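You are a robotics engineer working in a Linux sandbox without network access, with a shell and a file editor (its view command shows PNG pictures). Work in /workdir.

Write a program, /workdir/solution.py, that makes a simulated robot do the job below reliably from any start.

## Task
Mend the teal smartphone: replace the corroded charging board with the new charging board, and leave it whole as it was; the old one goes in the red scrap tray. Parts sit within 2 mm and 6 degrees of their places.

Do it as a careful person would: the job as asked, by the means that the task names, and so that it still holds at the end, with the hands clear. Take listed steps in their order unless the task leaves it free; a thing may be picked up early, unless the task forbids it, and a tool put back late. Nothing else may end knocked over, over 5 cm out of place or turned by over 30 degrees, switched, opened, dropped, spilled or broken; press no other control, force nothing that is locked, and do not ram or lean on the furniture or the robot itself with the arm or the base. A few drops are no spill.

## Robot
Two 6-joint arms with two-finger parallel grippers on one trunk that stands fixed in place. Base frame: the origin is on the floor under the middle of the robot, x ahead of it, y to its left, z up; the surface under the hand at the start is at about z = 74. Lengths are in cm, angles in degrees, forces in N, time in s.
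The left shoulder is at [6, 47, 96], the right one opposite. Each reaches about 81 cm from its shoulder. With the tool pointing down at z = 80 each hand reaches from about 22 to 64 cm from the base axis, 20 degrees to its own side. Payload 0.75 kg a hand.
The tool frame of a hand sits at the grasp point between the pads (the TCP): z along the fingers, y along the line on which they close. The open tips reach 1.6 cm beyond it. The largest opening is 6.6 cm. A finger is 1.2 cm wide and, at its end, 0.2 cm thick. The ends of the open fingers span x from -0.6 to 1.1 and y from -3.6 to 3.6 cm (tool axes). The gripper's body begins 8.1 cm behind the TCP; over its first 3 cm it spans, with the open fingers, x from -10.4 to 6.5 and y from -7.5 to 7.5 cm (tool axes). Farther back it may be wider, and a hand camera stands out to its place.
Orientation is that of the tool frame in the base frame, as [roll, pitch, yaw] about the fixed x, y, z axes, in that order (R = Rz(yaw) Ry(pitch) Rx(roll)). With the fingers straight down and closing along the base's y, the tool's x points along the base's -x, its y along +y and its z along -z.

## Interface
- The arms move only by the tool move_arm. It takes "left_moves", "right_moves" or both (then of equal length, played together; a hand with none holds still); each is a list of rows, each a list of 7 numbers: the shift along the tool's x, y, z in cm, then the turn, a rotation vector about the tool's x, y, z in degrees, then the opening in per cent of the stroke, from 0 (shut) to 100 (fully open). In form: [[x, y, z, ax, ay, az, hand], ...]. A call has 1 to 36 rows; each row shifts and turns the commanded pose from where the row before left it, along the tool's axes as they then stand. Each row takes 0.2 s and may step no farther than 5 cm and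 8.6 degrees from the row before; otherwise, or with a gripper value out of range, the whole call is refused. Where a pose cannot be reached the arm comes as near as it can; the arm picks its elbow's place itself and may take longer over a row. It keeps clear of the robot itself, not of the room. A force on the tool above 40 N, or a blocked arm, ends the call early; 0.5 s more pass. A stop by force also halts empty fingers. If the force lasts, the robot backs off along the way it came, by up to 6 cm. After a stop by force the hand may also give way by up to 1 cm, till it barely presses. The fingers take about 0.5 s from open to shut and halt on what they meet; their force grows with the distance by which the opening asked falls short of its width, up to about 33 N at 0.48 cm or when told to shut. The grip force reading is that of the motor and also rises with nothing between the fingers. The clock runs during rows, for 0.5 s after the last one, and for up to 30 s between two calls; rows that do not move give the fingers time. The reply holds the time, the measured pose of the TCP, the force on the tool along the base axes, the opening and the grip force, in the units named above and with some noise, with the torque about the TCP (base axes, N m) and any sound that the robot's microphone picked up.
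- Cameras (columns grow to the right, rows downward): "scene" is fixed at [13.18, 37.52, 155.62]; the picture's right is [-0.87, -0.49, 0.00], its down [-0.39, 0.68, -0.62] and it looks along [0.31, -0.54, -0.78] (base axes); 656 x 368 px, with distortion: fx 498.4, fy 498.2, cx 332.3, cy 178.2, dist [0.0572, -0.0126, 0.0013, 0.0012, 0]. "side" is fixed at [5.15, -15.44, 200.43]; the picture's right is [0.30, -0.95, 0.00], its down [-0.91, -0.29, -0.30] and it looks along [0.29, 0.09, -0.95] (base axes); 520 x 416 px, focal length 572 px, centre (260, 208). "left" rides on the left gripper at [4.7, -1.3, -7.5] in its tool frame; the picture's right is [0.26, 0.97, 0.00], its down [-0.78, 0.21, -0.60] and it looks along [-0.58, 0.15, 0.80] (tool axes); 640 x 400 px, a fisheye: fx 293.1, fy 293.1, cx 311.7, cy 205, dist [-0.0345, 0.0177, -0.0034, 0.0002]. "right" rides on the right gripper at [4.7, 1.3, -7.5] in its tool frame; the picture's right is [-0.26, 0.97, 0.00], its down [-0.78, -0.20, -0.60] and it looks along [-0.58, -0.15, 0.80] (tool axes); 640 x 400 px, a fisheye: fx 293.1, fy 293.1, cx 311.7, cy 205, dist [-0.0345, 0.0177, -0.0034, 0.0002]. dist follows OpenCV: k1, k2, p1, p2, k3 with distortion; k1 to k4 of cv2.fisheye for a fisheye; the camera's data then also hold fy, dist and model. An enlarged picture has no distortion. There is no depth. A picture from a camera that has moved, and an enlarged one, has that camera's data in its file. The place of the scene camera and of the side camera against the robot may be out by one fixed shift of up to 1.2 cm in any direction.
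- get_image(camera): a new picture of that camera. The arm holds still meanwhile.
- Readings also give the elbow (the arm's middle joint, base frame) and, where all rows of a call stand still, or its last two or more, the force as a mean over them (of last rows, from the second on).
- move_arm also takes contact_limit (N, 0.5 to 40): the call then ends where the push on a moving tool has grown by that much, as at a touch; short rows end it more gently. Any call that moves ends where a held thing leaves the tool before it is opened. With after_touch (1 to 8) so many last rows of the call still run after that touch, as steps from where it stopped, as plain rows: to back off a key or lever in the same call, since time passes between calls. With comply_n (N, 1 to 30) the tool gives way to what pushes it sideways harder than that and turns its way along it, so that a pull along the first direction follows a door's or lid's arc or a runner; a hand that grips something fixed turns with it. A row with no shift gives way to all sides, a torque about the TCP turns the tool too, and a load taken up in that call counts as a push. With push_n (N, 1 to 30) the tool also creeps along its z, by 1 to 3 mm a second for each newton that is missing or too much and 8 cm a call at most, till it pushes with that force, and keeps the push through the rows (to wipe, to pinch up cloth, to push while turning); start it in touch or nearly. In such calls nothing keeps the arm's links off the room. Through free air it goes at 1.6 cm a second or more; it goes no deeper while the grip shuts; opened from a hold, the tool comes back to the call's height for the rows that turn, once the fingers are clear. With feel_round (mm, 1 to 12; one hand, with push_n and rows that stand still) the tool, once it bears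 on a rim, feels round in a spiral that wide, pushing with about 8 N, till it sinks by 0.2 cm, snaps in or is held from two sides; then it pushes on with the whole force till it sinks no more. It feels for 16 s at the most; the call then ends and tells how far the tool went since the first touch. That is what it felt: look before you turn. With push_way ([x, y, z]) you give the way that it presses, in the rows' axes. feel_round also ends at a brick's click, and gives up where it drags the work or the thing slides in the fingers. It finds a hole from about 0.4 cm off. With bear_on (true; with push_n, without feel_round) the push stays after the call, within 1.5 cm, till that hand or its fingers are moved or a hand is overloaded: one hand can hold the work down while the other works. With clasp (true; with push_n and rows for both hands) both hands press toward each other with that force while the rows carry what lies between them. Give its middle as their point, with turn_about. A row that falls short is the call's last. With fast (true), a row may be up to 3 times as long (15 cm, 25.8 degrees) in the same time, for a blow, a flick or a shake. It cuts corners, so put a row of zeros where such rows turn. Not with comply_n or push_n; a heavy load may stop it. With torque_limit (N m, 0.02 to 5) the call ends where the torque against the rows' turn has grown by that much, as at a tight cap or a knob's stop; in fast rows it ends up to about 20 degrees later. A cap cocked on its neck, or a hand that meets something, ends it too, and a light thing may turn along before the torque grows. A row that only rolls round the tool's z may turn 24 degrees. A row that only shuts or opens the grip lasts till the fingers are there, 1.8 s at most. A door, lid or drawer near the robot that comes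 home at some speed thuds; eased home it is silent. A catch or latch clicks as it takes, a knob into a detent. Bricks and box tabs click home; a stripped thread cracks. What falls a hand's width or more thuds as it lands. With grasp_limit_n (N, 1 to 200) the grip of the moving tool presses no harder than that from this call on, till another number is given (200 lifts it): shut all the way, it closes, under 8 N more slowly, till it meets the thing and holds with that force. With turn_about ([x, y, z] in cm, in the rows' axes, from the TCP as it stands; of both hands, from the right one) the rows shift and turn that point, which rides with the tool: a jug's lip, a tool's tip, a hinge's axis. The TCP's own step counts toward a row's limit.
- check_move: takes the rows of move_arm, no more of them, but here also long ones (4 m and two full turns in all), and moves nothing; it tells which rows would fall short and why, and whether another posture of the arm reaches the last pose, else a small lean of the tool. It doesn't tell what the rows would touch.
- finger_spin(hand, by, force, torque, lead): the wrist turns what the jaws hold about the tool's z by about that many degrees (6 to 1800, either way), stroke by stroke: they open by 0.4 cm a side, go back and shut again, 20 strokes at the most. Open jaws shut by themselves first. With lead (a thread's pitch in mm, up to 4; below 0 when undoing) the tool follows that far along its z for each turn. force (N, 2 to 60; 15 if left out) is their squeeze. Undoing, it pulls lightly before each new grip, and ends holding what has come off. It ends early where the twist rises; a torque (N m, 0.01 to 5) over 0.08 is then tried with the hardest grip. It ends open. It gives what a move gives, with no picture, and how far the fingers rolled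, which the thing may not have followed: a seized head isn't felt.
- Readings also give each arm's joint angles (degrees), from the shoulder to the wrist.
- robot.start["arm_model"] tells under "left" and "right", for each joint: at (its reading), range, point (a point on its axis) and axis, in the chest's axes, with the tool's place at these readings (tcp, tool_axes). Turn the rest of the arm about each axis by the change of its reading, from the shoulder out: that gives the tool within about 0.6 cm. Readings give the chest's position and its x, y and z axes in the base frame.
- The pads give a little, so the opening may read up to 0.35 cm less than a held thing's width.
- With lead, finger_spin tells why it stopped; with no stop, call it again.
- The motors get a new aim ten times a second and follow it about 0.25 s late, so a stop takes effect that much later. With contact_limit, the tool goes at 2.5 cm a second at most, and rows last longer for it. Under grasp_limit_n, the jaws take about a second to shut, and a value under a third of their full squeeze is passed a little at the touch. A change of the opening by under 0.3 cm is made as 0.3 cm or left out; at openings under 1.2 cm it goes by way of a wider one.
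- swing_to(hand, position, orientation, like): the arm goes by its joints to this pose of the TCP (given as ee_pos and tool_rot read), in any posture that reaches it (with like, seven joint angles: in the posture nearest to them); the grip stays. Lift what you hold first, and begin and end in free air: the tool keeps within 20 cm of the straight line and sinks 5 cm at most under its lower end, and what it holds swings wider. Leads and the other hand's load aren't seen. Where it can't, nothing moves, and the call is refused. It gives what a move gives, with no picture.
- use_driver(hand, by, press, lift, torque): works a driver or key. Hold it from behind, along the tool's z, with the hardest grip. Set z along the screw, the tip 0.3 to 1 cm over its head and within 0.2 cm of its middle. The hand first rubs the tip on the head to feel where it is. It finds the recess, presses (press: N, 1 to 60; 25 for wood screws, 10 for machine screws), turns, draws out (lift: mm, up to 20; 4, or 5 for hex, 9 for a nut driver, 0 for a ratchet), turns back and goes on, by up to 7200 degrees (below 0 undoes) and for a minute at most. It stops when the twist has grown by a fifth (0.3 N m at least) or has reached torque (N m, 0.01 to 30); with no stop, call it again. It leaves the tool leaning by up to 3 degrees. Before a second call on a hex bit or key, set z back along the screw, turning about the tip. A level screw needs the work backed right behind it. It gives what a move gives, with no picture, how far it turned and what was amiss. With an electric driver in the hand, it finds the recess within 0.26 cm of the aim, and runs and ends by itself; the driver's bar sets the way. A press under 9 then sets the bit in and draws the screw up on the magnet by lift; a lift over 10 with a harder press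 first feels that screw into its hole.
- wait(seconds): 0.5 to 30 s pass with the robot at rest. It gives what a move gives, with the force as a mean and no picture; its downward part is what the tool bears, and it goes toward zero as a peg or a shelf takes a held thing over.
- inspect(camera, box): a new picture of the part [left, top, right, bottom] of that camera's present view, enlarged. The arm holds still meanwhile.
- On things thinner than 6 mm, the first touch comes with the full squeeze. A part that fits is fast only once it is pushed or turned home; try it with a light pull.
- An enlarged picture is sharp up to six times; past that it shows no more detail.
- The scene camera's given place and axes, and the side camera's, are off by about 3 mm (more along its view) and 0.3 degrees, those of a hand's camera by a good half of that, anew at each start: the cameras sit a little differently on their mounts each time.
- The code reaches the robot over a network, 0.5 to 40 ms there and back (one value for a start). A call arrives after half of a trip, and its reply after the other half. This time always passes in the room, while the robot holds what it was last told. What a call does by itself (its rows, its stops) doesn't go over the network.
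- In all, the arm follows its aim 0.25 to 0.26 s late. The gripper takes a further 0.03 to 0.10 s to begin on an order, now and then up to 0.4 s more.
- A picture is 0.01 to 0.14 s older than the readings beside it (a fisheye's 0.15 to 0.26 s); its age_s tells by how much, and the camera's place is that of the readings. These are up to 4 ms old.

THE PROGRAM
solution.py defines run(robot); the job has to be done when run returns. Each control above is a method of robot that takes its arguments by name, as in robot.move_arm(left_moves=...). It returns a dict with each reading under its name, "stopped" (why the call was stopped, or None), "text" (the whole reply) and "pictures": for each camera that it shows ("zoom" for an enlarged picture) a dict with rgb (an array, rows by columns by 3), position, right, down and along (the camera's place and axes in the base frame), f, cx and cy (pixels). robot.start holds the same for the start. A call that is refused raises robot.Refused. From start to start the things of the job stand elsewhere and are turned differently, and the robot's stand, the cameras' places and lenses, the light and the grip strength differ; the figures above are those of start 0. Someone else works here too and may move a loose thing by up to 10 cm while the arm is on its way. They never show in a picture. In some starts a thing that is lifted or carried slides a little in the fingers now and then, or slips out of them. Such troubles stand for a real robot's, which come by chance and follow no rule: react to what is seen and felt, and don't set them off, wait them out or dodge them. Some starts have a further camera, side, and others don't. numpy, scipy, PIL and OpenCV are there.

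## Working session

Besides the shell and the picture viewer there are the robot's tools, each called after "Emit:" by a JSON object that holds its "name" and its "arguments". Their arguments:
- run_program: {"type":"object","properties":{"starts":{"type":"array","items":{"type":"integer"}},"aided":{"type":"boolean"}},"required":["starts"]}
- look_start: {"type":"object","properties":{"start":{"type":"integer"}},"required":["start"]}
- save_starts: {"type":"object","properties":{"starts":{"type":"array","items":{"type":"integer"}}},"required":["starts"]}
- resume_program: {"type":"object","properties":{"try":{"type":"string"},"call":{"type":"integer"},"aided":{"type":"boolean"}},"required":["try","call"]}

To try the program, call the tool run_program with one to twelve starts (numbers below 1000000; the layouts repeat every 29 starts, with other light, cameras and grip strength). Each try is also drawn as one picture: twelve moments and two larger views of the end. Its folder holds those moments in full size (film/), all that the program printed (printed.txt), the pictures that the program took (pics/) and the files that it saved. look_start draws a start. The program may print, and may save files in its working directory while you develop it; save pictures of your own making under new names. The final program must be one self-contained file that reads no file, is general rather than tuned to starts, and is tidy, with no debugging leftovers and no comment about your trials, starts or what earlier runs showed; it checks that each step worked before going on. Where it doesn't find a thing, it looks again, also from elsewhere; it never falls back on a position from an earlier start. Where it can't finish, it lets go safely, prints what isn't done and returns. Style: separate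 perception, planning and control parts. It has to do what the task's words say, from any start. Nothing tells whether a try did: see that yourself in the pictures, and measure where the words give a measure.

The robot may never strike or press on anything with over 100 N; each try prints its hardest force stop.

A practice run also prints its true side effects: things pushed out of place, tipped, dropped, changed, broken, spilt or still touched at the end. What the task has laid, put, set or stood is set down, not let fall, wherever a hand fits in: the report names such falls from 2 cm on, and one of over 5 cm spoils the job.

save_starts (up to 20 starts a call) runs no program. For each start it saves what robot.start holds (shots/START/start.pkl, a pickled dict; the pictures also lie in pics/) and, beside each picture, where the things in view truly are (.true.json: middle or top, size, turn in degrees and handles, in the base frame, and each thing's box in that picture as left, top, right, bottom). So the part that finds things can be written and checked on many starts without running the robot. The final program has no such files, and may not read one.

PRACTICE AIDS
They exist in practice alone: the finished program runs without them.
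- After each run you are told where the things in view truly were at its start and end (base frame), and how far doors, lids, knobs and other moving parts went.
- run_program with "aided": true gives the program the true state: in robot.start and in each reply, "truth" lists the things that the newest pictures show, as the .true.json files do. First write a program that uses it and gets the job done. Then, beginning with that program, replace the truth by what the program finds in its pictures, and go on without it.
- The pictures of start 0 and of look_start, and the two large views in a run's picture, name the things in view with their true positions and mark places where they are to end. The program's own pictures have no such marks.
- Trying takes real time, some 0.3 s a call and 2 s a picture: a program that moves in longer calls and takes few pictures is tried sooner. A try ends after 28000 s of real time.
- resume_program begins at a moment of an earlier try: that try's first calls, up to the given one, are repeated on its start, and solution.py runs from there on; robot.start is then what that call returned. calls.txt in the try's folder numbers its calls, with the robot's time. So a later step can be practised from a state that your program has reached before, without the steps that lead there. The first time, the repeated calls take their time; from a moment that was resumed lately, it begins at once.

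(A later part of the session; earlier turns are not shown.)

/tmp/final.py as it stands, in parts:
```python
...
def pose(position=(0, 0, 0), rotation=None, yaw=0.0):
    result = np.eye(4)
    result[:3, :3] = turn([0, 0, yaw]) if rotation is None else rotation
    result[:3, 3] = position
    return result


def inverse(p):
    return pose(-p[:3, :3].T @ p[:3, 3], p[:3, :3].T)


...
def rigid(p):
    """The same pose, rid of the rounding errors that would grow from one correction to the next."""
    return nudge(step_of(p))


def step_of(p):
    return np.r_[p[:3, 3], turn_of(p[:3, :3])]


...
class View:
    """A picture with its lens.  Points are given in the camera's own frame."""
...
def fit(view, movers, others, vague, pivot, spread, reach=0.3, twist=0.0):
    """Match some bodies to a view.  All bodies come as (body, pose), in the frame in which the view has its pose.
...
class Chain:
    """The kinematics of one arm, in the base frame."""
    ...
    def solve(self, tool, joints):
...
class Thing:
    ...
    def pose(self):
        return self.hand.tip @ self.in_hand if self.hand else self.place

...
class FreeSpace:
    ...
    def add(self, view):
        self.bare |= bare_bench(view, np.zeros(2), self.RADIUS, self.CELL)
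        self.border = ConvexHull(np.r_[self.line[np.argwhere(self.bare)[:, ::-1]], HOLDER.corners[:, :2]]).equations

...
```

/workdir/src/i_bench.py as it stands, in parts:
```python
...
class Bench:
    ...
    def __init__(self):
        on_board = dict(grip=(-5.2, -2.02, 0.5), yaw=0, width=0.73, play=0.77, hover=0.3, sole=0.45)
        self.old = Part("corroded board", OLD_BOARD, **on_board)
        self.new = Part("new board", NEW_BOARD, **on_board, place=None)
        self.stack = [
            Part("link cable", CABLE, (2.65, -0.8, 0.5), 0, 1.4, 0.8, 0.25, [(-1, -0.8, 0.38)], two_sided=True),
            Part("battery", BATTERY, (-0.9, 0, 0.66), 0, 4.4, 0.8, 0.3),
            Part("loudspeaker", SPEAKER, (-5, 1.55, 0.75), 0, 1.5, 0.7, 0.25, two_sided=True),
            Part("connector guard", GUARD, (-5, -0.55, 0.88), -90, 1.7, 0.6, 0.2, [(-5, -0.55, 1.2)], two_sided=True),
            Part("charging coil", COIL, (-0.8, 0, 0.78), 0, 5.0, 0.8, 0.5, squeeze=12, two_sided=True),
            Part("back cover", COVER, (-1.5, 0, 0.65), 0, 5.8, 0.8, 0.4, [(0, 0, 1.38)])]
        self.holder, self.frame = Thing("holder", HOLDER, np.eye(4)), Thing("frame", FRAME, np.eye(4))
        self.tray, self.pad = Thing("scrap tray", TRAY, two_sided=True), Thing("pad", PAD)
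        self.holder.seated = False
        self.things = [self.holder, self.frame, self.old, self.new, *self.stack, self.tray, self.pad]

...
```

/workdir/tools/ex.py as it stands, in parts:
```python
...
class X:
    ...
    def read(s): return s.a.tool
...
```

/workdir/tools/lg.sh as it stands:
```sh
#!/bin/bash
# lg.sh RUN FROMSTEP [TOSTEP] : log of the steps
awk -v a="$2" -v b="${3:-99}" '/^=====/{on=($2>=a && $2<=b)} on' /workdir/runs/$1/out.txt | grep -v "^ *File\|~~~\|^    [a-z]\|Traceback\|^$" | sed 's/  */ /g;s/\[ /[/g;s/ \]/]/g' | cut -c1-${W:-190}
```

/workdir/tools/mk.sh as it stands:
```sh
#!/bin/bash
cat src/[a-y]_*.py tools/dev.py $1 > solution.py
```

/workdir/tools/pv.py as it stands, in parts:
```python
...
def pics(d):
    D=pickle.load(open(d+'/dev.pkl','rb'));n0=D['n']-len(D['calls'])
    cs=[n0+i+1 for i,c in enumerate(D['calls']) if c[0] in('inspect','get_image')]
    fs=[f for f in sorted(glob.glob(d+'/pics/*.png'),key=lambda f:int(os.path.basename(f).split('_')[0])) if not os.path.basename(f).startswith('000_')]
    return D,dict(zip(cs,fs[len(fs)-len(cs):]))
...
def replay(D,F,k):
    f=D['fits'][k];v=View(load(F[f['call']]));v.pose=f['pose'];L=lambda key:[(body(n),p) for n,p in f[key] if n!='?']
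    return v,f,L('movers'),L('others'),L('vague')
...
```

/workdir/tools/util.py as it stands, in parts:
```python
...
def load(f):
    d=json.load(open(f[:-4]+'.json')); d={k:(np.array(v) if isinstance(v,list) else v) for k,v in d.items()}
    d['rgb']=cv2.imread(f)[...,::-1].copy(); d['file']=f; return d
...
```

View /workdir/view/a.png

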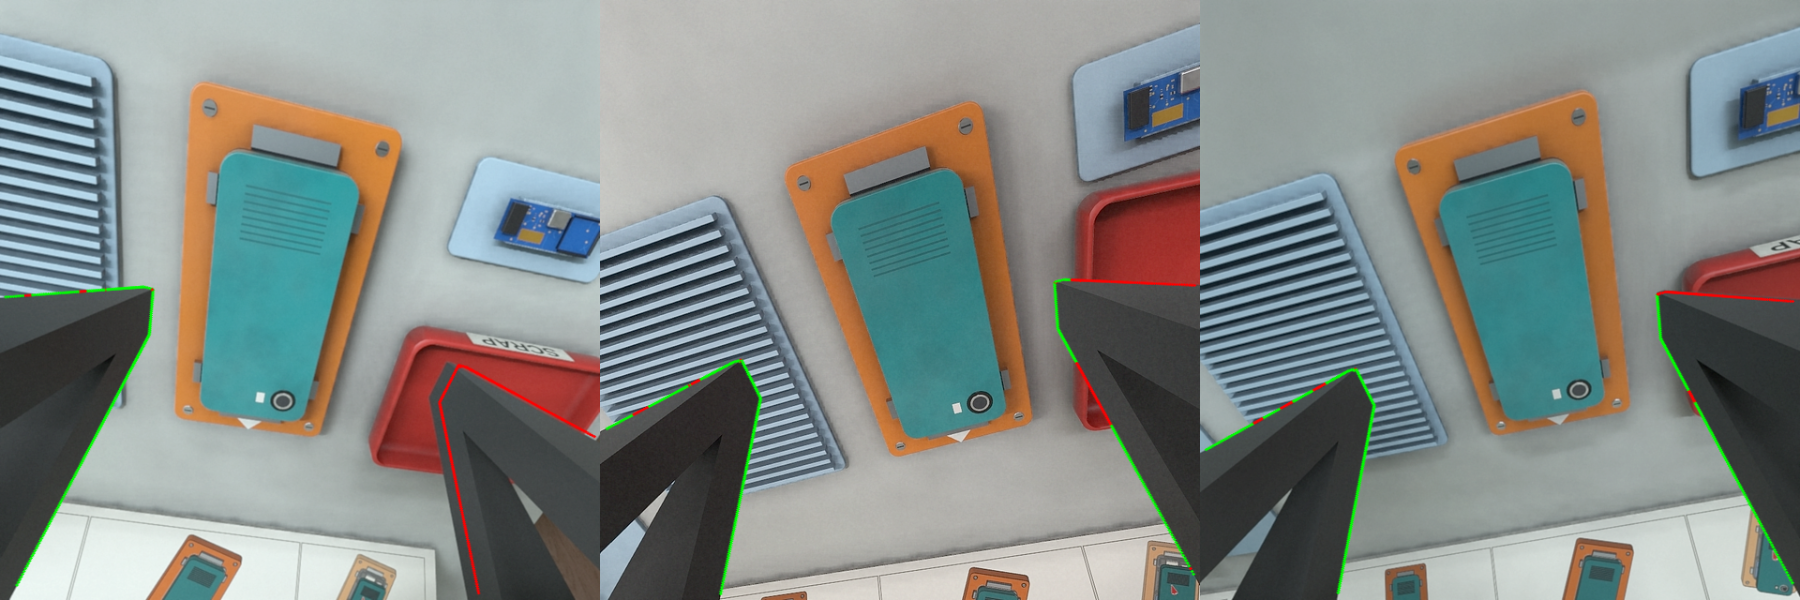

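```bash
cd /workdir && W=150 tools/lg.sh 029_start15 9 | sed -n 17,30p; python3 - <<'EOF'
import pickle,numpy as np
for r in('029_start15','028_start20'):
    D=pickle.load(open(f'runs/{r}/dev.pkl','rb'))
    for i,(n,k,rep) in enumerate(D['calls']):
        if rep.get('stopped') and 'left the tool' in rep['stopped']:
            for j in range(i-4,i+2):
                n,k,rep=D['calls'][j]
                print(r,j+1,n,len(k.get('right_moves',[])),rep.get('time_s'),rep.get('right_ee_pos'),rep.get('right_finger_gap'),[(t['centre'],t['tilt']) for t in rep.get('truth',[]) if 'cable' in t['name']])
            print(D['calls'][i][2]['text'][:300])
EOF
python3 tools/pv.py 029_start20 343 346 358
```

```text
282 check link cable True [-0.06 -0.01 0.14] 0.13 0.29
 T cable -0.9,-0.8,0.7 y0 t0 z0.4
282 TROUBLE the link cable did not drop into its seat
288 pick link cable 0.71 [-0.02 -0.01 -0.8] | r tip [2.66 -0.77 1.66] F [-3. -3. 4.] gap 2.14 off [0.2 0.6]
292 pick link cable 0.0 [0.12 -0.07 0.01] | r tip [2.57 -0.84 0.85] F [-8. -7. -3.] gap 2.14 off [-1.4 0.4]
293 grip 10 [0.02 0.03 -0.07] | r tip [2.66 -0.74 0.93] F [0. 1. 1.] gap 1.28 off [-1.4 0.6]
294 !! ['stopped in row 3 (right hand): the held thing left the tool; the commanded pose is now the measured one'] stopped in row 3 (right hand): the 
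294 TROUBLE the right arm stopped: stopped in row 3 (right hand): the held thing left the tool; the commanded pose is now the measured one
298 search link cable 0.35 None
300 search link cable 0.35 None
302 search link cable 0.35 None
304 search link cable 0.35 None
306 search link cable 0.35 None
308 search link cable 0.35 None
029_start15 290 move_arm 3 320.9 [51.36, -9.99, 77.89] 2.14 [([47.9, -10.3, 76.1], 0)]
029_start15 291 move_arm 3 322.1 [51.34, -9.86, 77.95] 2.14 [([47.9, -10.3, 76.1], 0)]
029_start15 292 inspect 0 None None None [([47.9, -10.3, 76.1], 0)]
029_start15 293 move_arm 2 323.5 [51.43, -9.75, 78.02] 1.28 [([47.9, -10.3, 76.1], 0)]
029_start15 294 move_arm 4 324.8 [51.45, -9.76, 78.24] 0.0 [([47.8, -10.3, 76.1], 0)]
029_start15 295 move_arm 4 326.1 [51.54, -9.83, 79.91] 0.0 [([47.8, -10.3, 76.1], 0)]
time_s: 324.8
left_ee_pos: [35.69, 37.69, 95.21]
left_tool_rot: [-179.6, -1.0, -180.0]
left_force: [-0.4, -0.6, 0.0]
left_ft_torque: [-0.02, 0.0, 0.01]
left_finger_gap: 6.59
left_grip_force: 0.1
left_joint angles: [16.9, -4.5, 0.0, 116.4, 0.8, 69.0, 16.6]
left_elbow: [9.41, 45.99, 126.41]
right_ee_p
028_start20 167 move_arm 5 197.5 [56.37, -15.1, 78.18] 1.29 [([52.7, -15.4, 76.6], 1)]
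028_start20 168 move_arm 5 199.0 [56.51, -15.03, 79.25] 1.29 [([52.9, -15.4, 77.6], 1)]
028_start20 169 move_arm 11 201.8 [35.72, -2.92, 79.13] 1.29 [([32.1, -3.4, 77.5], 1)]
028_start20 170 get_image 0 None None None [([32.1, -3.4, 77.5], 1)]
028_start20 171 move_arm 2 203.4 [37.6, -8.28, 79.3] 0.0 [([33.3, -6.2, 74.2], 0)]
028_start20 172 move_arm 1 204.2 [37.68, -7.97, 80.04] 0.0 [([33.3, -6.2, 74.2], 0)]
time_s: 203.4
left_ee_pos: [35.98, 37.89, 95.19]
left_tool_rot: [-179.4, -1.1, -180.0]
left_force: [-0.3, -0.8, 0.3]
left_ft_torque: [0.01, -0.01, -0.03]
left_finger_gap: 6.61
left_grip_force: 0.1
left_joint angles: [16.4, -4.0, 0.0, 115.9, 1.0, 69.1, 16.0]
left_elbow: [9.72, 45.9, 126.31]
right_ee_
```

View /workdir/view/a.png

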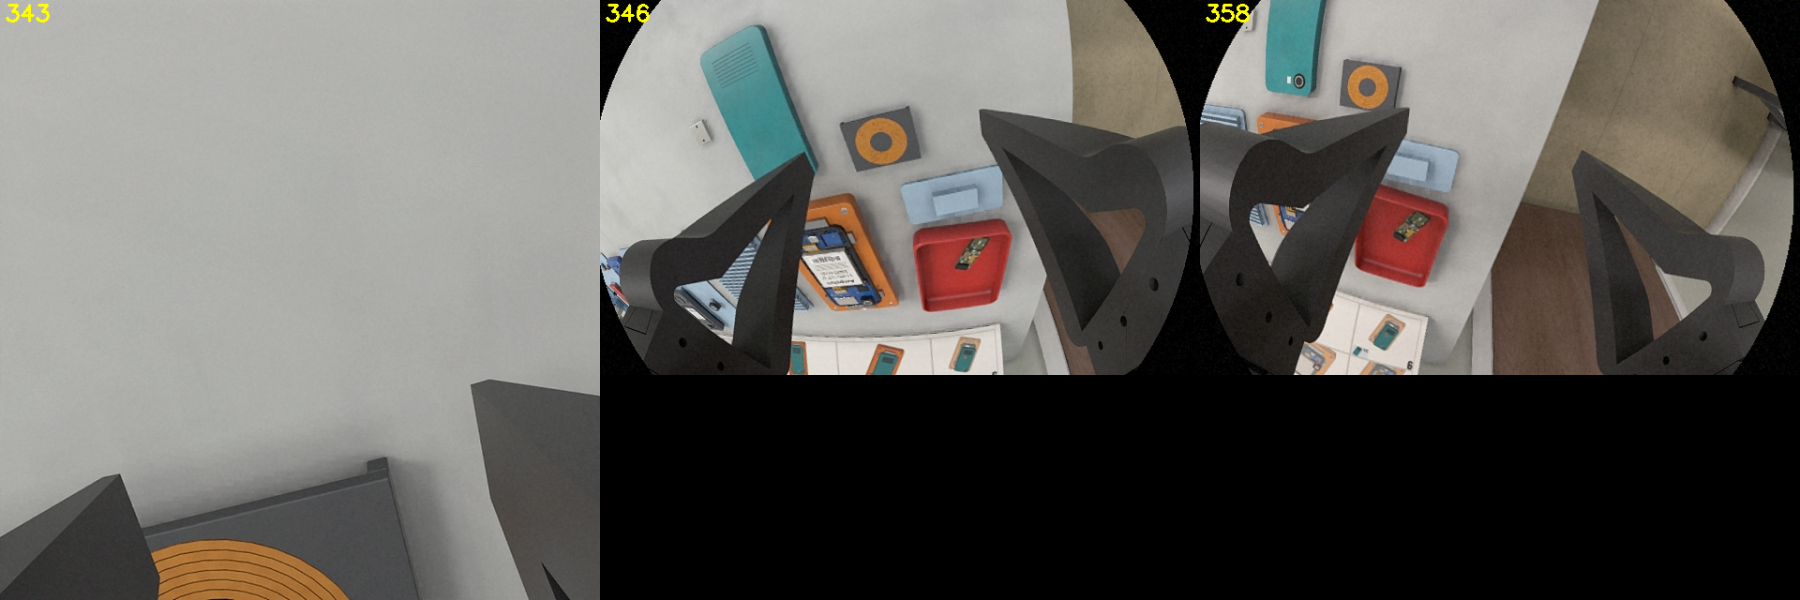

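```bash
cd /workdir && for p in loudspeaker "new board"; do for r in runs/02[89]_start*; do awk -v p="$p" -v r=${r#runs/} '$0~"^[0-9]+ seat "p{l=$0;n++} $0~"^[0-9]+ check "p{print r,n,l; n=0; getline t; sub(/.*(spk|new) -/,"-",t); sub(/\|.*/,"",t); print t}' $r/out.txt | sed 's/  */ /g;s/\[ /[/g;s/ \]/]/g' | paste - - ; done; done | cut -c1-170
```

```text
028_start11 3 384 seat loudspeaker [-0.04 0.03 0.21] 0.06 [0.24 0.02 0.16 -0.03 0.17 -0.25]	-5,1.6,0.8 y0 t0 z0.4
028_start20 4 390 seat loudspeaker [-0. -0.02 0.23] 0.03 [0.12 0.01 0.27 -0.01 -0.03 -0.23]	-5,1.5,0.8 y1 t0 z0.4
028_start7 4 411 seat loudspeaker [0.02 0.01 0.3] 0.02 [-0.13 -0.01 0.27 0. -0.3 0.18]	-5.2,1.5,0.9 y0 t7 z0.4
029_start0 3 356 seat loudspeaker [0.01 0.01 0.18] 0.02 [0.18 0.01 0.25 -0.02 0.39 -0.17]	-5,1.5,0.8 y0 t0 z0.4
029_start6 3 354 seat loudspeaker [0.02 0.05 0.24] 0.06 [0.15 -0.01 0.25 0.01 0.66 0.27]	-5.1,1.4,0.9 y5 t7 z0.4
029_start6 3 380 seat loudspeaker [-0.04 0.04 0.06] 0.06 [0.07 -0.01 -0.13 0.02 0.26 -0.54]	-5,1.5,0.8 y0 t0 z0.4
029_start9 3 394 seat loudspeaker [0.02 0. 0.28] 0.02 [0.09 0. 0.27 -0.04 0.03 -0.31]	-5,1.6,0.8 y0 t0 z0.4
028_start0 3 239 seat new board [-0.01 -0.05 0.34] 0.05 [0.09 -0.04 -0.08 0.89 0.17 0.5]	-5,0,0.5 y0 t0 z0.3
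028_start11 4 276 seat new board [0.01 -0. 0.36] 0.01 [0.03 -0. -0.03 0.89 0.38 0.47]	-5,0,0.5 y0 t0 z0.3
028_start20 6 249 seat new board [-0.04 -0.04 0.25] 0.06 [0.2 -0.03 -0.17 1.22 1.16 0.36]	-5.1,0,0.7 y-1 t12 z0.3
028_start7 3 296 seat new board [-0.02 -0.03 0.29] 0.04 [0.05 0. -0.05 0.87 0.02 0.75]	-5,0,0.5 y0 t0 z0.3
029_start0 3 254 seat new board [0. 0.01 0.31] 0.01 [-0.01 -0.02 0. 0.52 0.35 0.51]	-5,0,0.5 y0 t0 z0.3
029_start15 3 243 seat new board [-0.03 0.03 0.34] 0.05 [0.23 -0. -0.14 0.45 0.08 1.1]	-5,0,0.5 y0 t0 z0.3
029_start20 5 223 seat new board [-0.03 -0.02 0.32] 0.04 [0.04 -0.01 0.04 0.32 0.95 0.02]	-5,0,0.5 y0 t0 z0.3
029_start6 3 239 seat new board [0.06 0. 0.33] 0.06 [0.15 -0.03 -0.08 0.67 -0.34 0.59]	-5,0,0.5 y0 t0 z0.3
029_start9 5 285 seat new board [-0.06 -0.03 0.35] 0.06 [-0.04 -0.03 -0.1 1.13 0.27 0.35]	-5,0,0.5 y1 t0 z0.3
```

```bash
cd /workdir && python3 - <<'EOF'
import pickle,numpy as np
np.set_printoptions(precision=2,suppress=True)
for r,n,nm in(('028_start7',411,'loudspeaker'),('029_start6',354,'loudspeaker'),('029_start9',394,'loudspeaker'),('028_start20',249,'new charging')):
    D=pickle.load(open(f'runs/{r}/dev.pkl','rb'));print(r)
    for j in range(n-2,n+3):
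        c,k,rep=D['calls'][j];s='right' if r!='029_start6' else 'left'
        print('  ',j+1,c,len(k.get(s+'_moves',[])),rep.get(s+'_ee_pos'),rep.get(s+'_tool_rot'),rep.get(s+'_finger_gap'),[(t['centre'],t['yaw'],t['tilt'],t['foot_top_z']) for t in rep.get('truth',[]) if nm in t['name'] and 'round' not in t['name']])
EOF
python3 tools/pv.py 029_start6 354 359 361
```

```text
028_start7
   410 move_arm 3 [39.35, -3.37, 77.84] [178.5, -1.7, 178.6] 1.36 [([38.9, -3.0, 76.3], -90.0, 1, [75.9, 76.6])]
   411 inspect 0 None None None [([38.9, -3.0, 76.3], -90.0, 1, [75.9, 76.6])]
   412 move_arm 2 [39.18, -3.17, 77.86] [178.3, -1.7, 178.7] 2.16 [([38.6, -3.0, 76.3], -90.0, 7, [75.9, 76.7])]
   413 move_arm 4 [39.14, -3.19, 78.31] [178.3, -1.8, 178.7] 2.16 [([38.6, -3.0, 76.3], -90.0, 7, [75.8, 76.7])]
   414 move_arm 5 [38.95, -3.42, 80.03] [178.8, -2.3, 178.8] 6.6 [([38.6, -3.0, 76.3], -90.0, 7, [75.8, 76.7])]
029_start6
   353 move_arm 3 [43.84, 6.52, 77.75] [179.3, 1.7, 178.9] 1.39 [([43.8, 7.1, 76.4], -89.0, 1, [76.1, 76.8])]
   354 inspect 0 None None None [([43.8, 7.1, 76.4], -89.0, 1, [76.1, 76.8])]
   355 move_arm 2 [44.01, 6.64, 77.75] [179.2, 2.0, 178.8] 2.18 [([43.7, 6.9, 76.3], -85.0, 7, [75.8, 76.7])]
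   356 move_arm 3 [44.06, 6.55, 78.67] [179.6, 2.4, 178.9] 2.18 [([43.7, 6.9, 76.3], -85.0, 7, [75.8, 76.7])]
   357 move_arm 1 [44.08, 6.54, 79.66] [179.8, 2.6, 178.9] 2.18 [([43.7, 6.9, 76.3], -85.0, 7, [75.8, 76.7])]
029_start9
   393 move_arm 3 [44.03, -3.0, 77.74] [-179.3, 4.6, -179.1] 1.4 [([43.8, -2.9, 76.5], -90.0, 1, [76.1, 76.9])]
   394 inspect 0 None None None [([43.8, -2.9, 76.5], -90.0, 1, [76.1, 76.9])]
   395 move_arm 2 [43.99, -2.96, 77.78] [-179.4, 4.5, -179.1] 2.2 [([43.8, -2.9, 76.2], -90.0, 0, [75.8, 76.5])]
   396 move_arm 3 [44.01, -2.96, 78.58] [-179.4, 4.6, -179.1] 2.2 [([43.8, -2.9, 76.2], -90.0, 0, [75.8, 76.5])]
   397 move_arm 1 [43.96, -3.05, 79.62] [-179.1, 4.4, -179.2] 2.2 [([43.8, -2.9, 76.2], -90.0, 0, [75.8, 76.5])]
028_start20
   248 move_arm 3 [48.36, -16.1, 78.03] [-177.3, 15.3, -176.6] 0.65 [([48.7, -14.6, 76.3], -91.0, 1, [76.0, 76.5])]
   249 inspect 0 None None None [([48.7, -14.5, 76.3], -91.0, 1, [76.0, 76.5])]
   250 move_arm 2 [48.22, -15.91, 78.03] [-177.6, 15.1, -176.8] 1.56 [([48.7, -14.5, 76.1], -91.0, 12, [75.7, 76.5])]
   251 move_arm 3 [47.96, -15.88, 78.52] [-177.5, 14.7, -177.0] 1.56 [([48.7, -14.5, 76.1], -91.0, 12, [75.7, 76.5])]
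   252 move_arm 4 [47.87, -15.87, 80.63] [-177.6, 14.9, -177.2] 6.61 [([48.7, -14.5, 76.1], -91.0, 12, [75.7, 76.5])]
```

View /workdir/view/a.png

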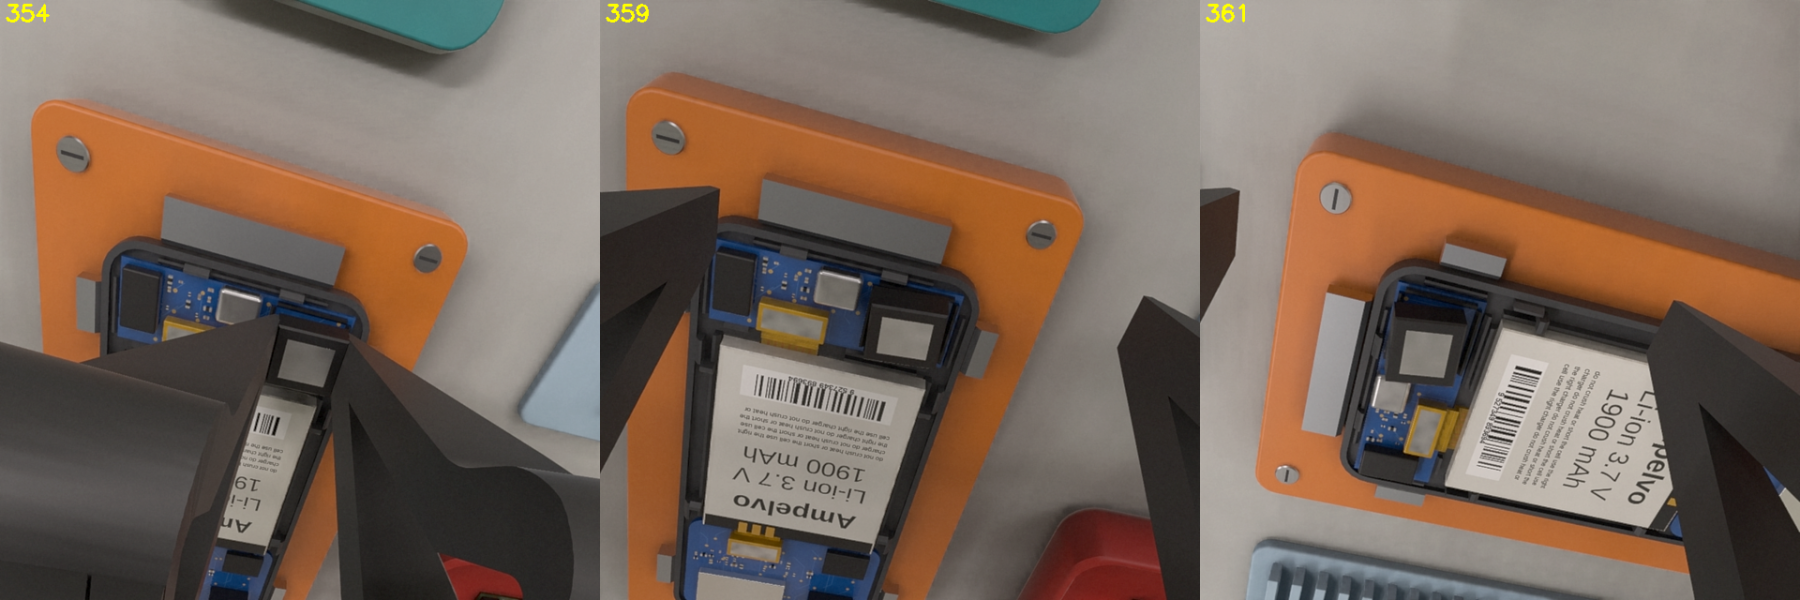

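```bash
cd /workdir && cat > /tmp/a5.py <<'EOF'
exec(open('/workdir/tools/dv.py').read())
np.set_printoptions(precision=2,suppress=True,linewidth=200)
rows=[]
for r in sorted(glob.glob('/workdir/runs/02[89]_start*')):
    s=int(r.split('start')[1])%29;start=pickle.load(open(f'/workdir/shots/{s}/start.pkl','rb'))
    D=pickle.load(open(r+'/dev.pkl','rb'));C=D['calls']
    for m in D['moves']:
        side=m['side'];j=m['n']
        while j<len(C) and C[j][0]!='move_arm': j+=1
        if j>=len(C) or side+'_moves' not in C[j][1]: continue
        mv=np.array(C[j][1][side+'_moves'])
        if np.abs(mv[:,:6]).max()>0: continue
        ch=Chain(start,side);rep=C[j][2];pre=C[m['n']-1][2]
        def q(rep): return ch.solve(pose(rep[side+'_ee_pos'],Rotation.from_euler('xyz',rep[side+'_tool_rot'],degrees=True).as_matrix()),np.array(rep[side+'_joint angles'])[Chain.LIVE])
        d=q(rep)-m['got'];dp=np.array(rep[side+'_ee_pos'])-pre[side+'_ee_pos']
        rows.append((rep[side+'_finger_gap']-pre[side+'_finger_gap'],m['aim']-m['got'],d,m['off'],dp,r[-11:],j+1,m['hr'],m['got']-m['q']))
op=[x for x in rows if x[0]>0.3]
print(len(op))
for x in sorted(op,key=lambda x:-np.linalg.norm(x[4]))[:16]+sorted(op,key=lambda x:np.linalg.norm(x[4]))[:6]: print(x[5],x[6],round(x[7]),'aim-q',x[1][:3],'moved',x[2][:3],'off',x[3][:3],'last',x[8][:3],x[4])
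print(np.percentile([np.linalg.norm(x[4][:2]) for x in op],[25,50,75,90]))
EOF
python3 /tmp/a5.py
```

```text
50
/029_start6 508 56 aim-q [ 0.04 -1.5   0.36] moved [ 0.01  0.08 -0.78] off [ 0.06 -0.31  0.35] last [-0.01 -0.05 -0.21] [ 0.12 -0.13  0.31]
/029_start9 426 56 aim-q [ 0.32 -0.91  0.35] moved [ 0.26 -0.03 -0.01] off [ 0.19 -0.19  0.46] last [-0.   -0.03  0.03] [-0.16  0.28  0.03]
028_start20 391 55 aim-q [ 0.11 -1.02  0.26] moved [ 0.26  0.01 -0.06] off [0.   0.08 0.2 ] last [ 0.01 -0.03  0.03] [-0.15  0.23  0.02]
/028_start7 412 55 aim-q [-0.01 -0.07  0.48] moved [ 0.22 -0.02  0.01] off [ 0.   -0.03  0.53] last [-0.01  0.08 -0.12] [-0.17  0.2   0.02]
028_start20 250 49 aim-q [ 0.24 -1.05  0.2 ] moved [ 0.15  0.01 -0.06] off [0.11 0.13 0.17] last [ 0.08 -0.04 -0.01] [-0.14  0.19  0.  ]
028_start11 415 56 aim-q [ 0.34 -1.27  0.53] moved [ 0.2  -0.05  0.05] off [ 0.22 -0.2   0.47] last [ 0.03  0.04 -0.07] [-0.16  0.16  0.03]
/029_start6 355 55 aim-q [ 0.07 -0.42  0.12] moved [-0.11 -0.05  0.1 ] off [ 0.04 -0.12  0.16] last [ 0.02  0.04 -0.19] [0.17 0.12 0.  ]
/029_start0 357 57 aim-q [-0.2   0.09  0.67] moved [ 0.05  0.06 -0.06] off [-0.1  -0.28  0.6 ] last [-0.11  0.31  0.44] [-0.13  0.15 -0.04]
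029_start20 305 57 aim-q [-0.12 -1.71  0.57] moved [-0.03 -0.09  0.13] off [-0.11 -0.25  0.38] last [ 0.01  0.06 -0.19] [0.17 0.04 0.03]
/029_start0 255 55 aim-q [-0.02 -0.5   0.34] moved [-0.04  0.06 -0.17] off [ 0.02 -0.08  0.5 ] last [-0.01 -0.02  0.03] [ 0.12 -0.11  0.02]
029_start20 261 57 aim-q [ 0.07 -1.4   0.5 ] moved [-0.12 -0.    0.09] off [ 0.07 -0.26  0.53] last [-0.01 -0.01  0.13] [ 0.09 -0.12 -0.03]
/029_start0 464 57 aim-q [ 0.13 -2.03  0.36] moved [ 0.01  0.   -0.12] off [ 0.07 -0.18  0.37] last [ 0.01 -0.06  0.08] [-0.03 -0.14  0.05]
/029_start0 423 56 aim-q [ 0.13 -2.15  0.25] moved [-0.01 -0.02 -0.07] off [ 0.04 -0.19  0.44] last [-0.02 -0.06  0.07] [0.12 0.07 0.06]
/029_start6 472 57 aim-q [-0.04  0.03 -0.15] moved [-0.01  0.01 -0.03] off [ 0.01  0.13 -0.11] last [-0.    0.03 -0.17] [ 0.04 -0.14  0.01]
/028_start7 336 57 aim-q [ 0.01 -1.65  0.59] moved [-0.08 -0.06 -0.  ] off [-0.02 -0.4   0.75] last [-0.01 -0.05  0.26] [ 0.09 -0.09  0.06]
/029_start9 246 56 aim-q [0.04 1.4  0.15] moved [ 0.01  0.22 -0.19] off [0.02 0.09 0.08] last [-0.02  0.11 -0.04] [-0.06 -0.04 -0.12]
029_start20 224 48 aim-q [ 0.08 -0.04  0.25] moved [0.04 0.   0.02] off [0.16 0.17 0.27] last [ 0.07 -0.03  0.04] [ 0.01 -0.01  0.  ]
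028_start20 360 57 aim-q [-0.08 -0.49  0.71] moved [ 0.01 -0.03  0.07] off [-0.04  0.17  0.59] last [ 0.03 -0.06  0.1 ] [-0.02  0.   -0.01]
/028_start0 240 55 aim-q [-0.05 -0.16 -0.05] moved [-0.    0.05 -0.13] off [ 0.03 -0.07  0.2 ] last [ 0.02 -0.05 -0.09] [0.02 0.02 0.01]
029_start15 244 47 aim-q [ 0.09  0.81 -0.66] moved [ 0.05  0.07 -0.11] off [0.01 0.12 0.01] last [0.09 0.01 0.  ] [ 0.03 -0.01  0.  ]
/029_start6 426 57 aim-q [ 0.12 -0.22  0.62] moved [ 0.01  0.15 -0.24] off [ 0.14 -0.11  0.64] last [0.02 0.01 0.08] [-0.01  0.   -0.03]
028_start20 466 56 aim-q [-0.09 -0.17 -0.29] moved [ 0.01  0.01 -0.05] off [-0.1   0.42 -0.21] last [-0.03 -0.04  0.07] [-0.03  0.01  0.01]
[0.04 0.07 0.14 0.21]
```

```bash
cd /workdir && cat > /tmp/a6.py <<'EOF'
exec(open('/workdir/tools/pv.py').read().split("if __name__")[0])
np.set_printoptions(precision=2,suppress=True,linewidth=200)
for r,n,side in(('028_start7',412,'right'),('028_start20',391,'right'),('029_start9',426,'right'),('029_start6',355,'left')):
    s=int(r.split('start')[1])%29;start=pickle.load(open(f'/workdir/shots/{s}/start.pkl','rb'));ch=Chain(start,side)
    nominal=inverse(ch.tool)@View(start['pictures'][side]).pose
    D,F=pics('runs/'+r);M={m['n']:m for m in D['moves']};print(r);q0=None
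    for j in range(n-6,n+2):
        c,k,rep=D['calls'][j-1]
        if c=='move_arm': T=pose(rep[side+'_ee_pos'],Rotation.from_euler('xyz',rep[side+'_tool_rot'],degrees=True).as_matrix());g=np.array(rep[side+'_joint angles'])[Chain.LIVE]
        else: T=rigid(View(load(F[j])).pose@inverse(nominal))
        if c!='move_arm' and q0 is None: continue
        q=ch.solve(T,g);q0=q if q0 is None else q0
        print('  ',j,c[:4],rep.get('time_s'),'q',(q-q0)[:3],'raw',g[:3] if c=='move_arm' else '','aim',(M[j]['aim']-q0)[:3] if j in M else '',rep.get(side+'_force',''),rep.get(side+'_finger_gap',''))
EOF
python3 /tmp/a6.py
```

```text
028_start7
   406 move 444.9 q [0. 0. 0.] raw [51.8 51.9 61.4] aim [0.1  0.4  0.51] [-2.9, -4.8, 4.3] 1.36
   407 move 446.1 q [0.02 0.05 0.07] raw [51.8 51.9 61.5] aim [0.08 0.35 0.54] [5.7, 6.6, 4.5] 1.36
   408 insp None q [-0.01  0.1  -0.03] raw  aim   
   409 move 447.6 q [ 0.03  0.17 -0.01] raw [51.8 52.  61.5] aim [0.   0.39 0.5 ] [-10.6, -14.5, 3.3] 1.36
   410 move 448.8 q [ 0.02  0.25 -0.12] raw [51.8 52.  61.4] aim [0.01 0.18 0.35] [-6.4, -9.0, 3.2] 1.36
   411 insp None q [ 0.02  0.24 -0.16] raw  aim   
   412 move 450.2 q [ 0.24  0.23 -0.12] raw [52.  52.1 61.4] aim  [-14.0, -15.9, 2.5] 2.16
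   413 move 451.6 q [ 0.23 -0.25 -0.11] raw [52.  51.7 61.3] aim [ 0.24 -2.54  0.26] [7.8, 9.2, -7.9] 2.16
028_start20
   385 move 424.4 q [0. 0. 0.] raw [39.4 52.2 61.6] aim [-0.02 -1.83  0.12] [19.7, 16.6, -8.0] 1.41
   386 move 425.6 q [-0.04  0.04  0.04] raw [39.4 52.2 61.8] aim [-0.03 -0.77  0.31] [-5.5, -5.5, -2.9] 1.41
   387 insp None q [0.01 0.03 0.13] raw  aim   
   388 move 427.2 q [-0.01  0.01  0.05] raw [39.4 52.2 61.8] aim [ 0.09 -1.21  0.25] [13.0, 9.5, -4.8] 1.41
   389 move 428.4 q [-0.   -0.02  0.09] raw [39.4 52.2 61.8] aim [ 0.11 -1.04  0.34] [11.4, 7.9, -2.1] 1.41
   390 insp None q [-0.    0.    0.05] raw  aim   
   391 move 430.0 q [ 0.26 -0.01  0.03] raw [39.7 52.1 61.8] aim  [-0.6, 1.4, -4.4] 2.17
   392 move 431.2 q [ 0.29 -0.67  0.03] raw [39.7 51.5 61.7] aim [ 0.29 -2.68  0.03] [5.8, 4.3, -8.8] 2.2
029_start9
   420 move 475.2 q [0. 0. 0.] raw [47.8 55.5 54.5] aim [0.14 0.14 0.81] [-2.6, -3.9, 5.0] 1.57
   421 move 476.4 q [-0.02  0.01 -0.09] raw [47.8 55.5 54.3] aim [ 0.17 -1.74  0.31] [5.6, 5.1, -4.2] 1.57
   422 move 477.5 q [-0.03 -0.01 -0.09] raw [47.8 55.5 54.3] aim [ 0.18 -1.53  0.26] [0.0, -1.0, -3.3] 1.57
   423 move 478.6 q [-0.06 -0.05 -0.11] raw [47.8 55.5 54.3] aim [ 0.21 -1.34  0.25] [-6.2, -8.7, -4.1] 1.57
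   424 move 479.8 q [-0.07 -0.07 -0.08] raw [47.8 55.5 54.3] aim [ 0.25 -0.99  0.27] [2.4, -1.6, 0.7] 1.57
   425 insp None q [ 0.02  0.13 -0.51] raw  aim   
   426 move 481.4 q [ 0.2  -0.1  -0.09] raw [48.  55.5 54.2] aim  [-2.9, -3.5, -0.9] 2.27
   427 move 482.5 q [ 0.25 -0.84 -0.19] raw [48.1 54.7 54.2] aim [ 0.41 -3.06  0.11] [6.9, 6.2, -7.9] 2.27
029_start6
   349 move 374.8 q [0. 0. 0.] raw [47.5 52.8 59.2] aim [ 0.14 -0.01  0.78] [-2.1, 2.8, 4.5] 1.39
   350 insp None q [-0.01 -0.05  0.12] raw  aim   
   351 move 376.3 q [0.01 0.12 0.23] raw [47.5 52.9 59.4] aim [0.08 0.47 0.81] [3.1, -4.1, 4.4] 1.39
   352 move 377.4 q [0.01 0.11 0.87] raw [47.5 52.9 60. ] aim [0.09 0.51 0.93] [1.6, -2.4, 3.5] 1.39
   353 move 378.5 q [0.03 0.15 0.67] raw [47.5 52.9 59.9] aim [ 0.1  -0.27  0.8 ] [-12.0, 13.6, -0.2] 1.39
   354 insp None q [0.02 0.1  0.8 ] raw  aim   
   355 move 379.8 q [-0.08  0.1   0.77] raw [47.4 52.9 59.9] aim  [2.3, -1.7, 1.4] 2.18
   356 move 380.9 q [-0.05 -0.98  1.05] raw [47.5 51.8 60.2] aim [-0.04 -2.77  0.76] [14.5, -15.2, -7.0] 2.18
```

```bash
cd /workdir && cat > /tmp/x1.py <<'EOF'
def run(robot):
    s='right';ch=None
    def show(t,r): print(t,r['time_s'],r[s+'_ee_pos'],r[s+'_tool_rot'],r[s+'_force'],r[s+'_finger_gap'])
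    for i in range(5): show('wait',robot.wait(seconds=0.5))
    for i in range(6): show('zero',robot.move_arm(right_moves=[[0,0,0,0,0,0,0]]*2))
    for i in range(3): show('wait3',robot.wait(seconds=3))
    for o in(30,35,45,45,30,45,30): show('open %d'%o,robot.move_arm(right_moves=[[0,0,0,0,0,0,o]]*2))
EOF
cp /tmp/x1.py solution.py
```

```text
(no output)
```

Emit:
{"name": "resume_program", "arguments": {"try": "029_start9", "call": 425}}

```text
start 9: the program ran to its end; ended at 509 s after 21 calls; force stops 0; side effects: none; picture: runs/030_start9/film.png
truly, at the start (base frame, cm): new charging board middle [43.0, 8.0, 75.3], turned -90.0 degrees; smartphone frame middle [48.8, -4.5, 76.0], turned -90.0 degrees; teal back cover middle [48.8, -4.5, 76.3], turned -90.0 degrees; scrap top [53.5, 9.5, 74.4], turned -90.0 degrees; display module middle [45.5, -31.2, 75.3], turned -90.0 degrees; earpiece capsule middle [45.5, -37.3, 75.3], turned -90.0 degrees; round loudspeaker middle [56.0, -31.2, 75.4], turned -90.0 degrees; white torch lamp middle [45.5, -42.0, 75.4], turned -90.0 degrees; red scrap tray middle [53.5, 9.5, 75.1], turned -90.0 degrees; grey chassis middle [58.0, -39.0, 75.7], turned -90.0 degrees; rubber keypad middle [45.5, -48.0, 75.4], turned -90.0 degrees; smartphone leaflet middle [74.7, -10.3, 87.3], turned -85.0 degrees; front housing middle [58.0, -48.0, 75.6], turned -90.0 degrees
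truly, at the end (base frame, cm): new charging board middle [43.8, -4.5, 75.9], turned -89.0 degrees; white battery middle [47.9, -4.5, 76.0], turned -90.0 degrees; square loudspeaker middle [43.8, -2.9, 76.2], turned -90.0 degrees; charging coil middle [37.0, -16.2, 74.3], turned -90.0 degrees; smartphone frame middle [48.8, -4.5, 76.0], turned -90.0 degrees; amber link cable middle [47.8, -5.3, 75.9], turned -90.0 degrees; connector guard middle [43.8, -5.1, 76.5], turned -90.0 degrees; teal back cover middle [31.6, -8.1, 74.5], turned -90.0 degrees; corroded charging board middle [54.6, 11.7, 74.6], turned -119.0 degrees; scrap top [53.5, 9.5, 74.4], turned -90.0 degrees; red scrap tray middle [53.5, 9.5, 75.1], turned -90.0 degrees; display module middle [45.5, -31.2, 75.3], turned -90.0 degrees; round loudspeaker middle [56.0, -31.2, 75.4], turned -90.0 degrees; smartphone leaflet middle [74.7, -10.3, 87.3], turned -85.0 degrees; earpiece capsule middle [45.5, -37.3, 75.3], turned -90.0 degrees; grey chassis middle [58.0, -39.0, 75.7], turned -90.0 degrees
wait 480.8 [43.86, -5.41, 77.99] [180.0, 0.4, 91.2] [1.1, -2.3, 0.1] 1.57
wait 481.8 [43.86, -5.41, 77.99] [180.0, 0.4, 91.2] [-0.3, -2.6, -0.6] 1.57
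wait 482.8 [43.87, -5.41, 77.99] [180.0, 0.4, 91.2] [1.5, -1.2, -0.6] 1.57
wait 483.9 [43.87, -5.41, 77.99] [180.0, 0.4, 91.2] [1.4, -1.9, 0.2] 1.57
wait 484.9 [43.87, -5.41, 77.99] [180.0, 0.4, 91.2] [0.9, -2.9, 0.0] 1.57
zero 485.8 [43.87, -5.41, 77.99] [180.0, 0.4, 91.2] [0.1, -1.0, 0.0] 1.57
zero 486.7 [43.87, -5.41, 78.0] [180.0, 0.4, 91.2] [1.0, -3.4, 0.3] 1.57
zero 487.6 [43.87, -5.41, 78.0] [180.0, 0.4, 91.2] [0.5, -3.4, -0.3] 1.57
zero 488.6 [43.87, -5.41, 78.0] [180.0, 0.4, 91.2] [-0.5, -3.3, 0.3] 1.57
zero 489.5 [43.87, -5.41, 78.0] [180.0, 0.4, 91.2] [0.4, -2.3, -0.3] 1.57
zero 490.4 [43.87, -5.41, 78.0] [180.0, 0.4, 91.2] [0.5, -2.5, -0.1] 1.57
wait3 493.9 [43.88, -5.41, 78.0] [179.9, 0.4, 91.2] [0.1, -3.1, 0.5] 1.57
wait3 497.4 [43.88, -5.41, 78.0] [179.9, 0.4, 91.1] [0.4, -3.2, -0.3] 1.57
wait3 501.0 [43.88, -5.41, 78.0] [179.9, 0.4, 91.1] [-1.0, -3.6, -1.1] 1.57
open 30 502.4 [43.73, -5.11, 78.04] [179.8, 0.0, 91.2] [2.1, 2.3, -0.5] 1.99
open 35 503.3 [43.71, -5.07, 78.05] [179.9, -0.1, 91.2] [-8.5, -8.6, -1.9] 2.27
open 45 504.9 [43.7, -5.05, 78.06] [179.9, -0.2, 91.1] [-9.0, -9.5, -0.4] 2.97
open 45 505.8 [43.71, -5.05, 78.07] [179.9, -0.2, 91.1] [-7.1, -8.2, -0.3] 2.97
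open 30 506.7 [43.74, -5.08, 78.07] [179.8, -0.1, 91.2] [-7.9, -9.0, 0.5] 1.99
open 45 508.3 [43.75, -5.07, 78.09] [179.8, -0.1, 91.2] [-9.5, -10.1, 0.4] 2.97
open 30 509.4 [43.78, -5.05, 78.11] [179.8, -0.2, 91.1] [-8.8, -9.5, 0.1] 1.99
```

```bash
cd /workdir && tools/mk.sh && cat > /tmp/a7.py <<'EOF'
exec(open('/workdir/tools/pv.py').read().split("if __name__")[0])
np.set_printoptions(precision=2,suppress=True,linewidth=200)
out={}
for r in sorted(glob.glob('/workdir/runs/02[89]_start*')):
    D,F=pics(r);L=open(r+'/out.txt').read().split('\n')
    calls={int(l.split()[0]):l for l in L if ' eased ' in l};seen=set()
    for k,f in enumerate(D['fits']):
        if f['call'] in calls and f['call'] not in seen and f['movers'][0][0] in('SPEAKER','GUARD','CABLE','BATTERY','COIL','NEW_BOARD','COVER'):
            seen.add(f['call']);v,f,mv,ot,vg=replay(D,F,k);M=f['motion'];mv=[(b,M@p) for b,p in mv];pv=M@f['pivot']
            res=fit(v,mv,ot,vg,pv,[0.3,0.3,0.5,0.3,0.3,3],0.4);d=step_of(inverse(pv)@res.motion@pv)
            out.setdefault(f['movers'][0][0],[]).append(f"{r[-10:].replace('start','')}:{d[2]:.2f}({res.support:.1f},e{calls[f['call']].split()[2]})")
for k,v in out.items(): print(k,' '.join(v))
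EOF
python3 /tmp/a7.py
```

```text
NEW_BOARD 028_0:-0.01(0.8,e0.06) 028_0:0.10(0.8,e0.04) 28_11:-0.01(0.8,e0.01) 28_11:0.07(0.8,e0.05) 28_20:0.06(0.8,e0.49) 28_20:0.03(0.7,e0.01) 028_7:-0.00(0.8,e0.02) 028_7:0.06(0.8,e0.06) 029_0:0.00(0.8,e0.1) 029_0:0.05(0.8,e-0.03) 29_15:0.04(0.8,e0.04) 29_20:0.11(0.7,e0.07) 029_6:0.00(0.8,e0.0) 029_9:0.01(0.8,e0.03) 029_9:0.06(0.8,e0.08)
CABLE 28_11:0.05(0.9,e0.05) 28_20:-0.55(0.9,e0.02) 28_20:-0.25(0.6,e-0.01) 28_20:-0.52(0.9,e0.0) 28_20:-0.01(0.8,e-0.0) 28_20:0.02(0.9,e-0.01) 028_7:-0.03(0.9,e0.01) 028_7:-0.01(0.9,e0.03) 029_0:0.14(0.8,e-0.02) 29_15:-0.03(0.9,e0.0) 29_20:-0.03(0.9,e-0.03) 029_6:-0.03(0.9,e0.03) 029_9:-0.04(0.9,e0.01)
BATTERY 28_11:-0.01(0.9,e0.02) 28_20:0.03(1.0,e0.03) 028_7:-0.02(1.0,e0.02) 029_0:-0.02(0.9,e-0.01) 29_20:-0.00(1.0,e0.0) 029_6:-0.04(0.9,e0.03) 029_9:-0.04(0.9,e-0.05)
SPEAKER 28_11:-0.02(0.9,e0.02) 28_20:-0.06(0.8,e-0.0) 028_7:-0.16(0.9,e0.06) 029_0:0.02(0.9,e0.01) 029_6:-0.12(0.9,e0.05) 029_9:-0.13(0.8,e0.03)
GUARD 28_11:0.03(1.0,e0.03) 28_20:-0.05(1.0,e-0.02) 028_7:0.06(1.0,e0.1) 029_0:0.07(1.0,e-0.0) 029_6:0.00(1.0,e0.01) 029_6:-0.03(1.0,e-0.01) 029_9:-0.00(1.0,e-0.04)
COIL 28_11:0.02(0.9,e0.05) 28_20:0.03(0.9,e0.06) 028_7:0.02(0.9,e0.04) 029_0:0.03(0.8,e0.01) 029_6:0.01(0.8,e0.02) 029_9:0.00(0.9,e-0.01)
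COVER 28_11:-0.05(0.9,e0.04) 28_20:-0.02(1.0,e-0.0) 028_7:-0.02(0.9,e0.02) 028_7:0.02(1.0,e0.11) 029_0:-0.01(0.9,e0.03) 029_6:-0.07(0.9,e0.01) 029_9:-0.03(0.9,e0.01)
```

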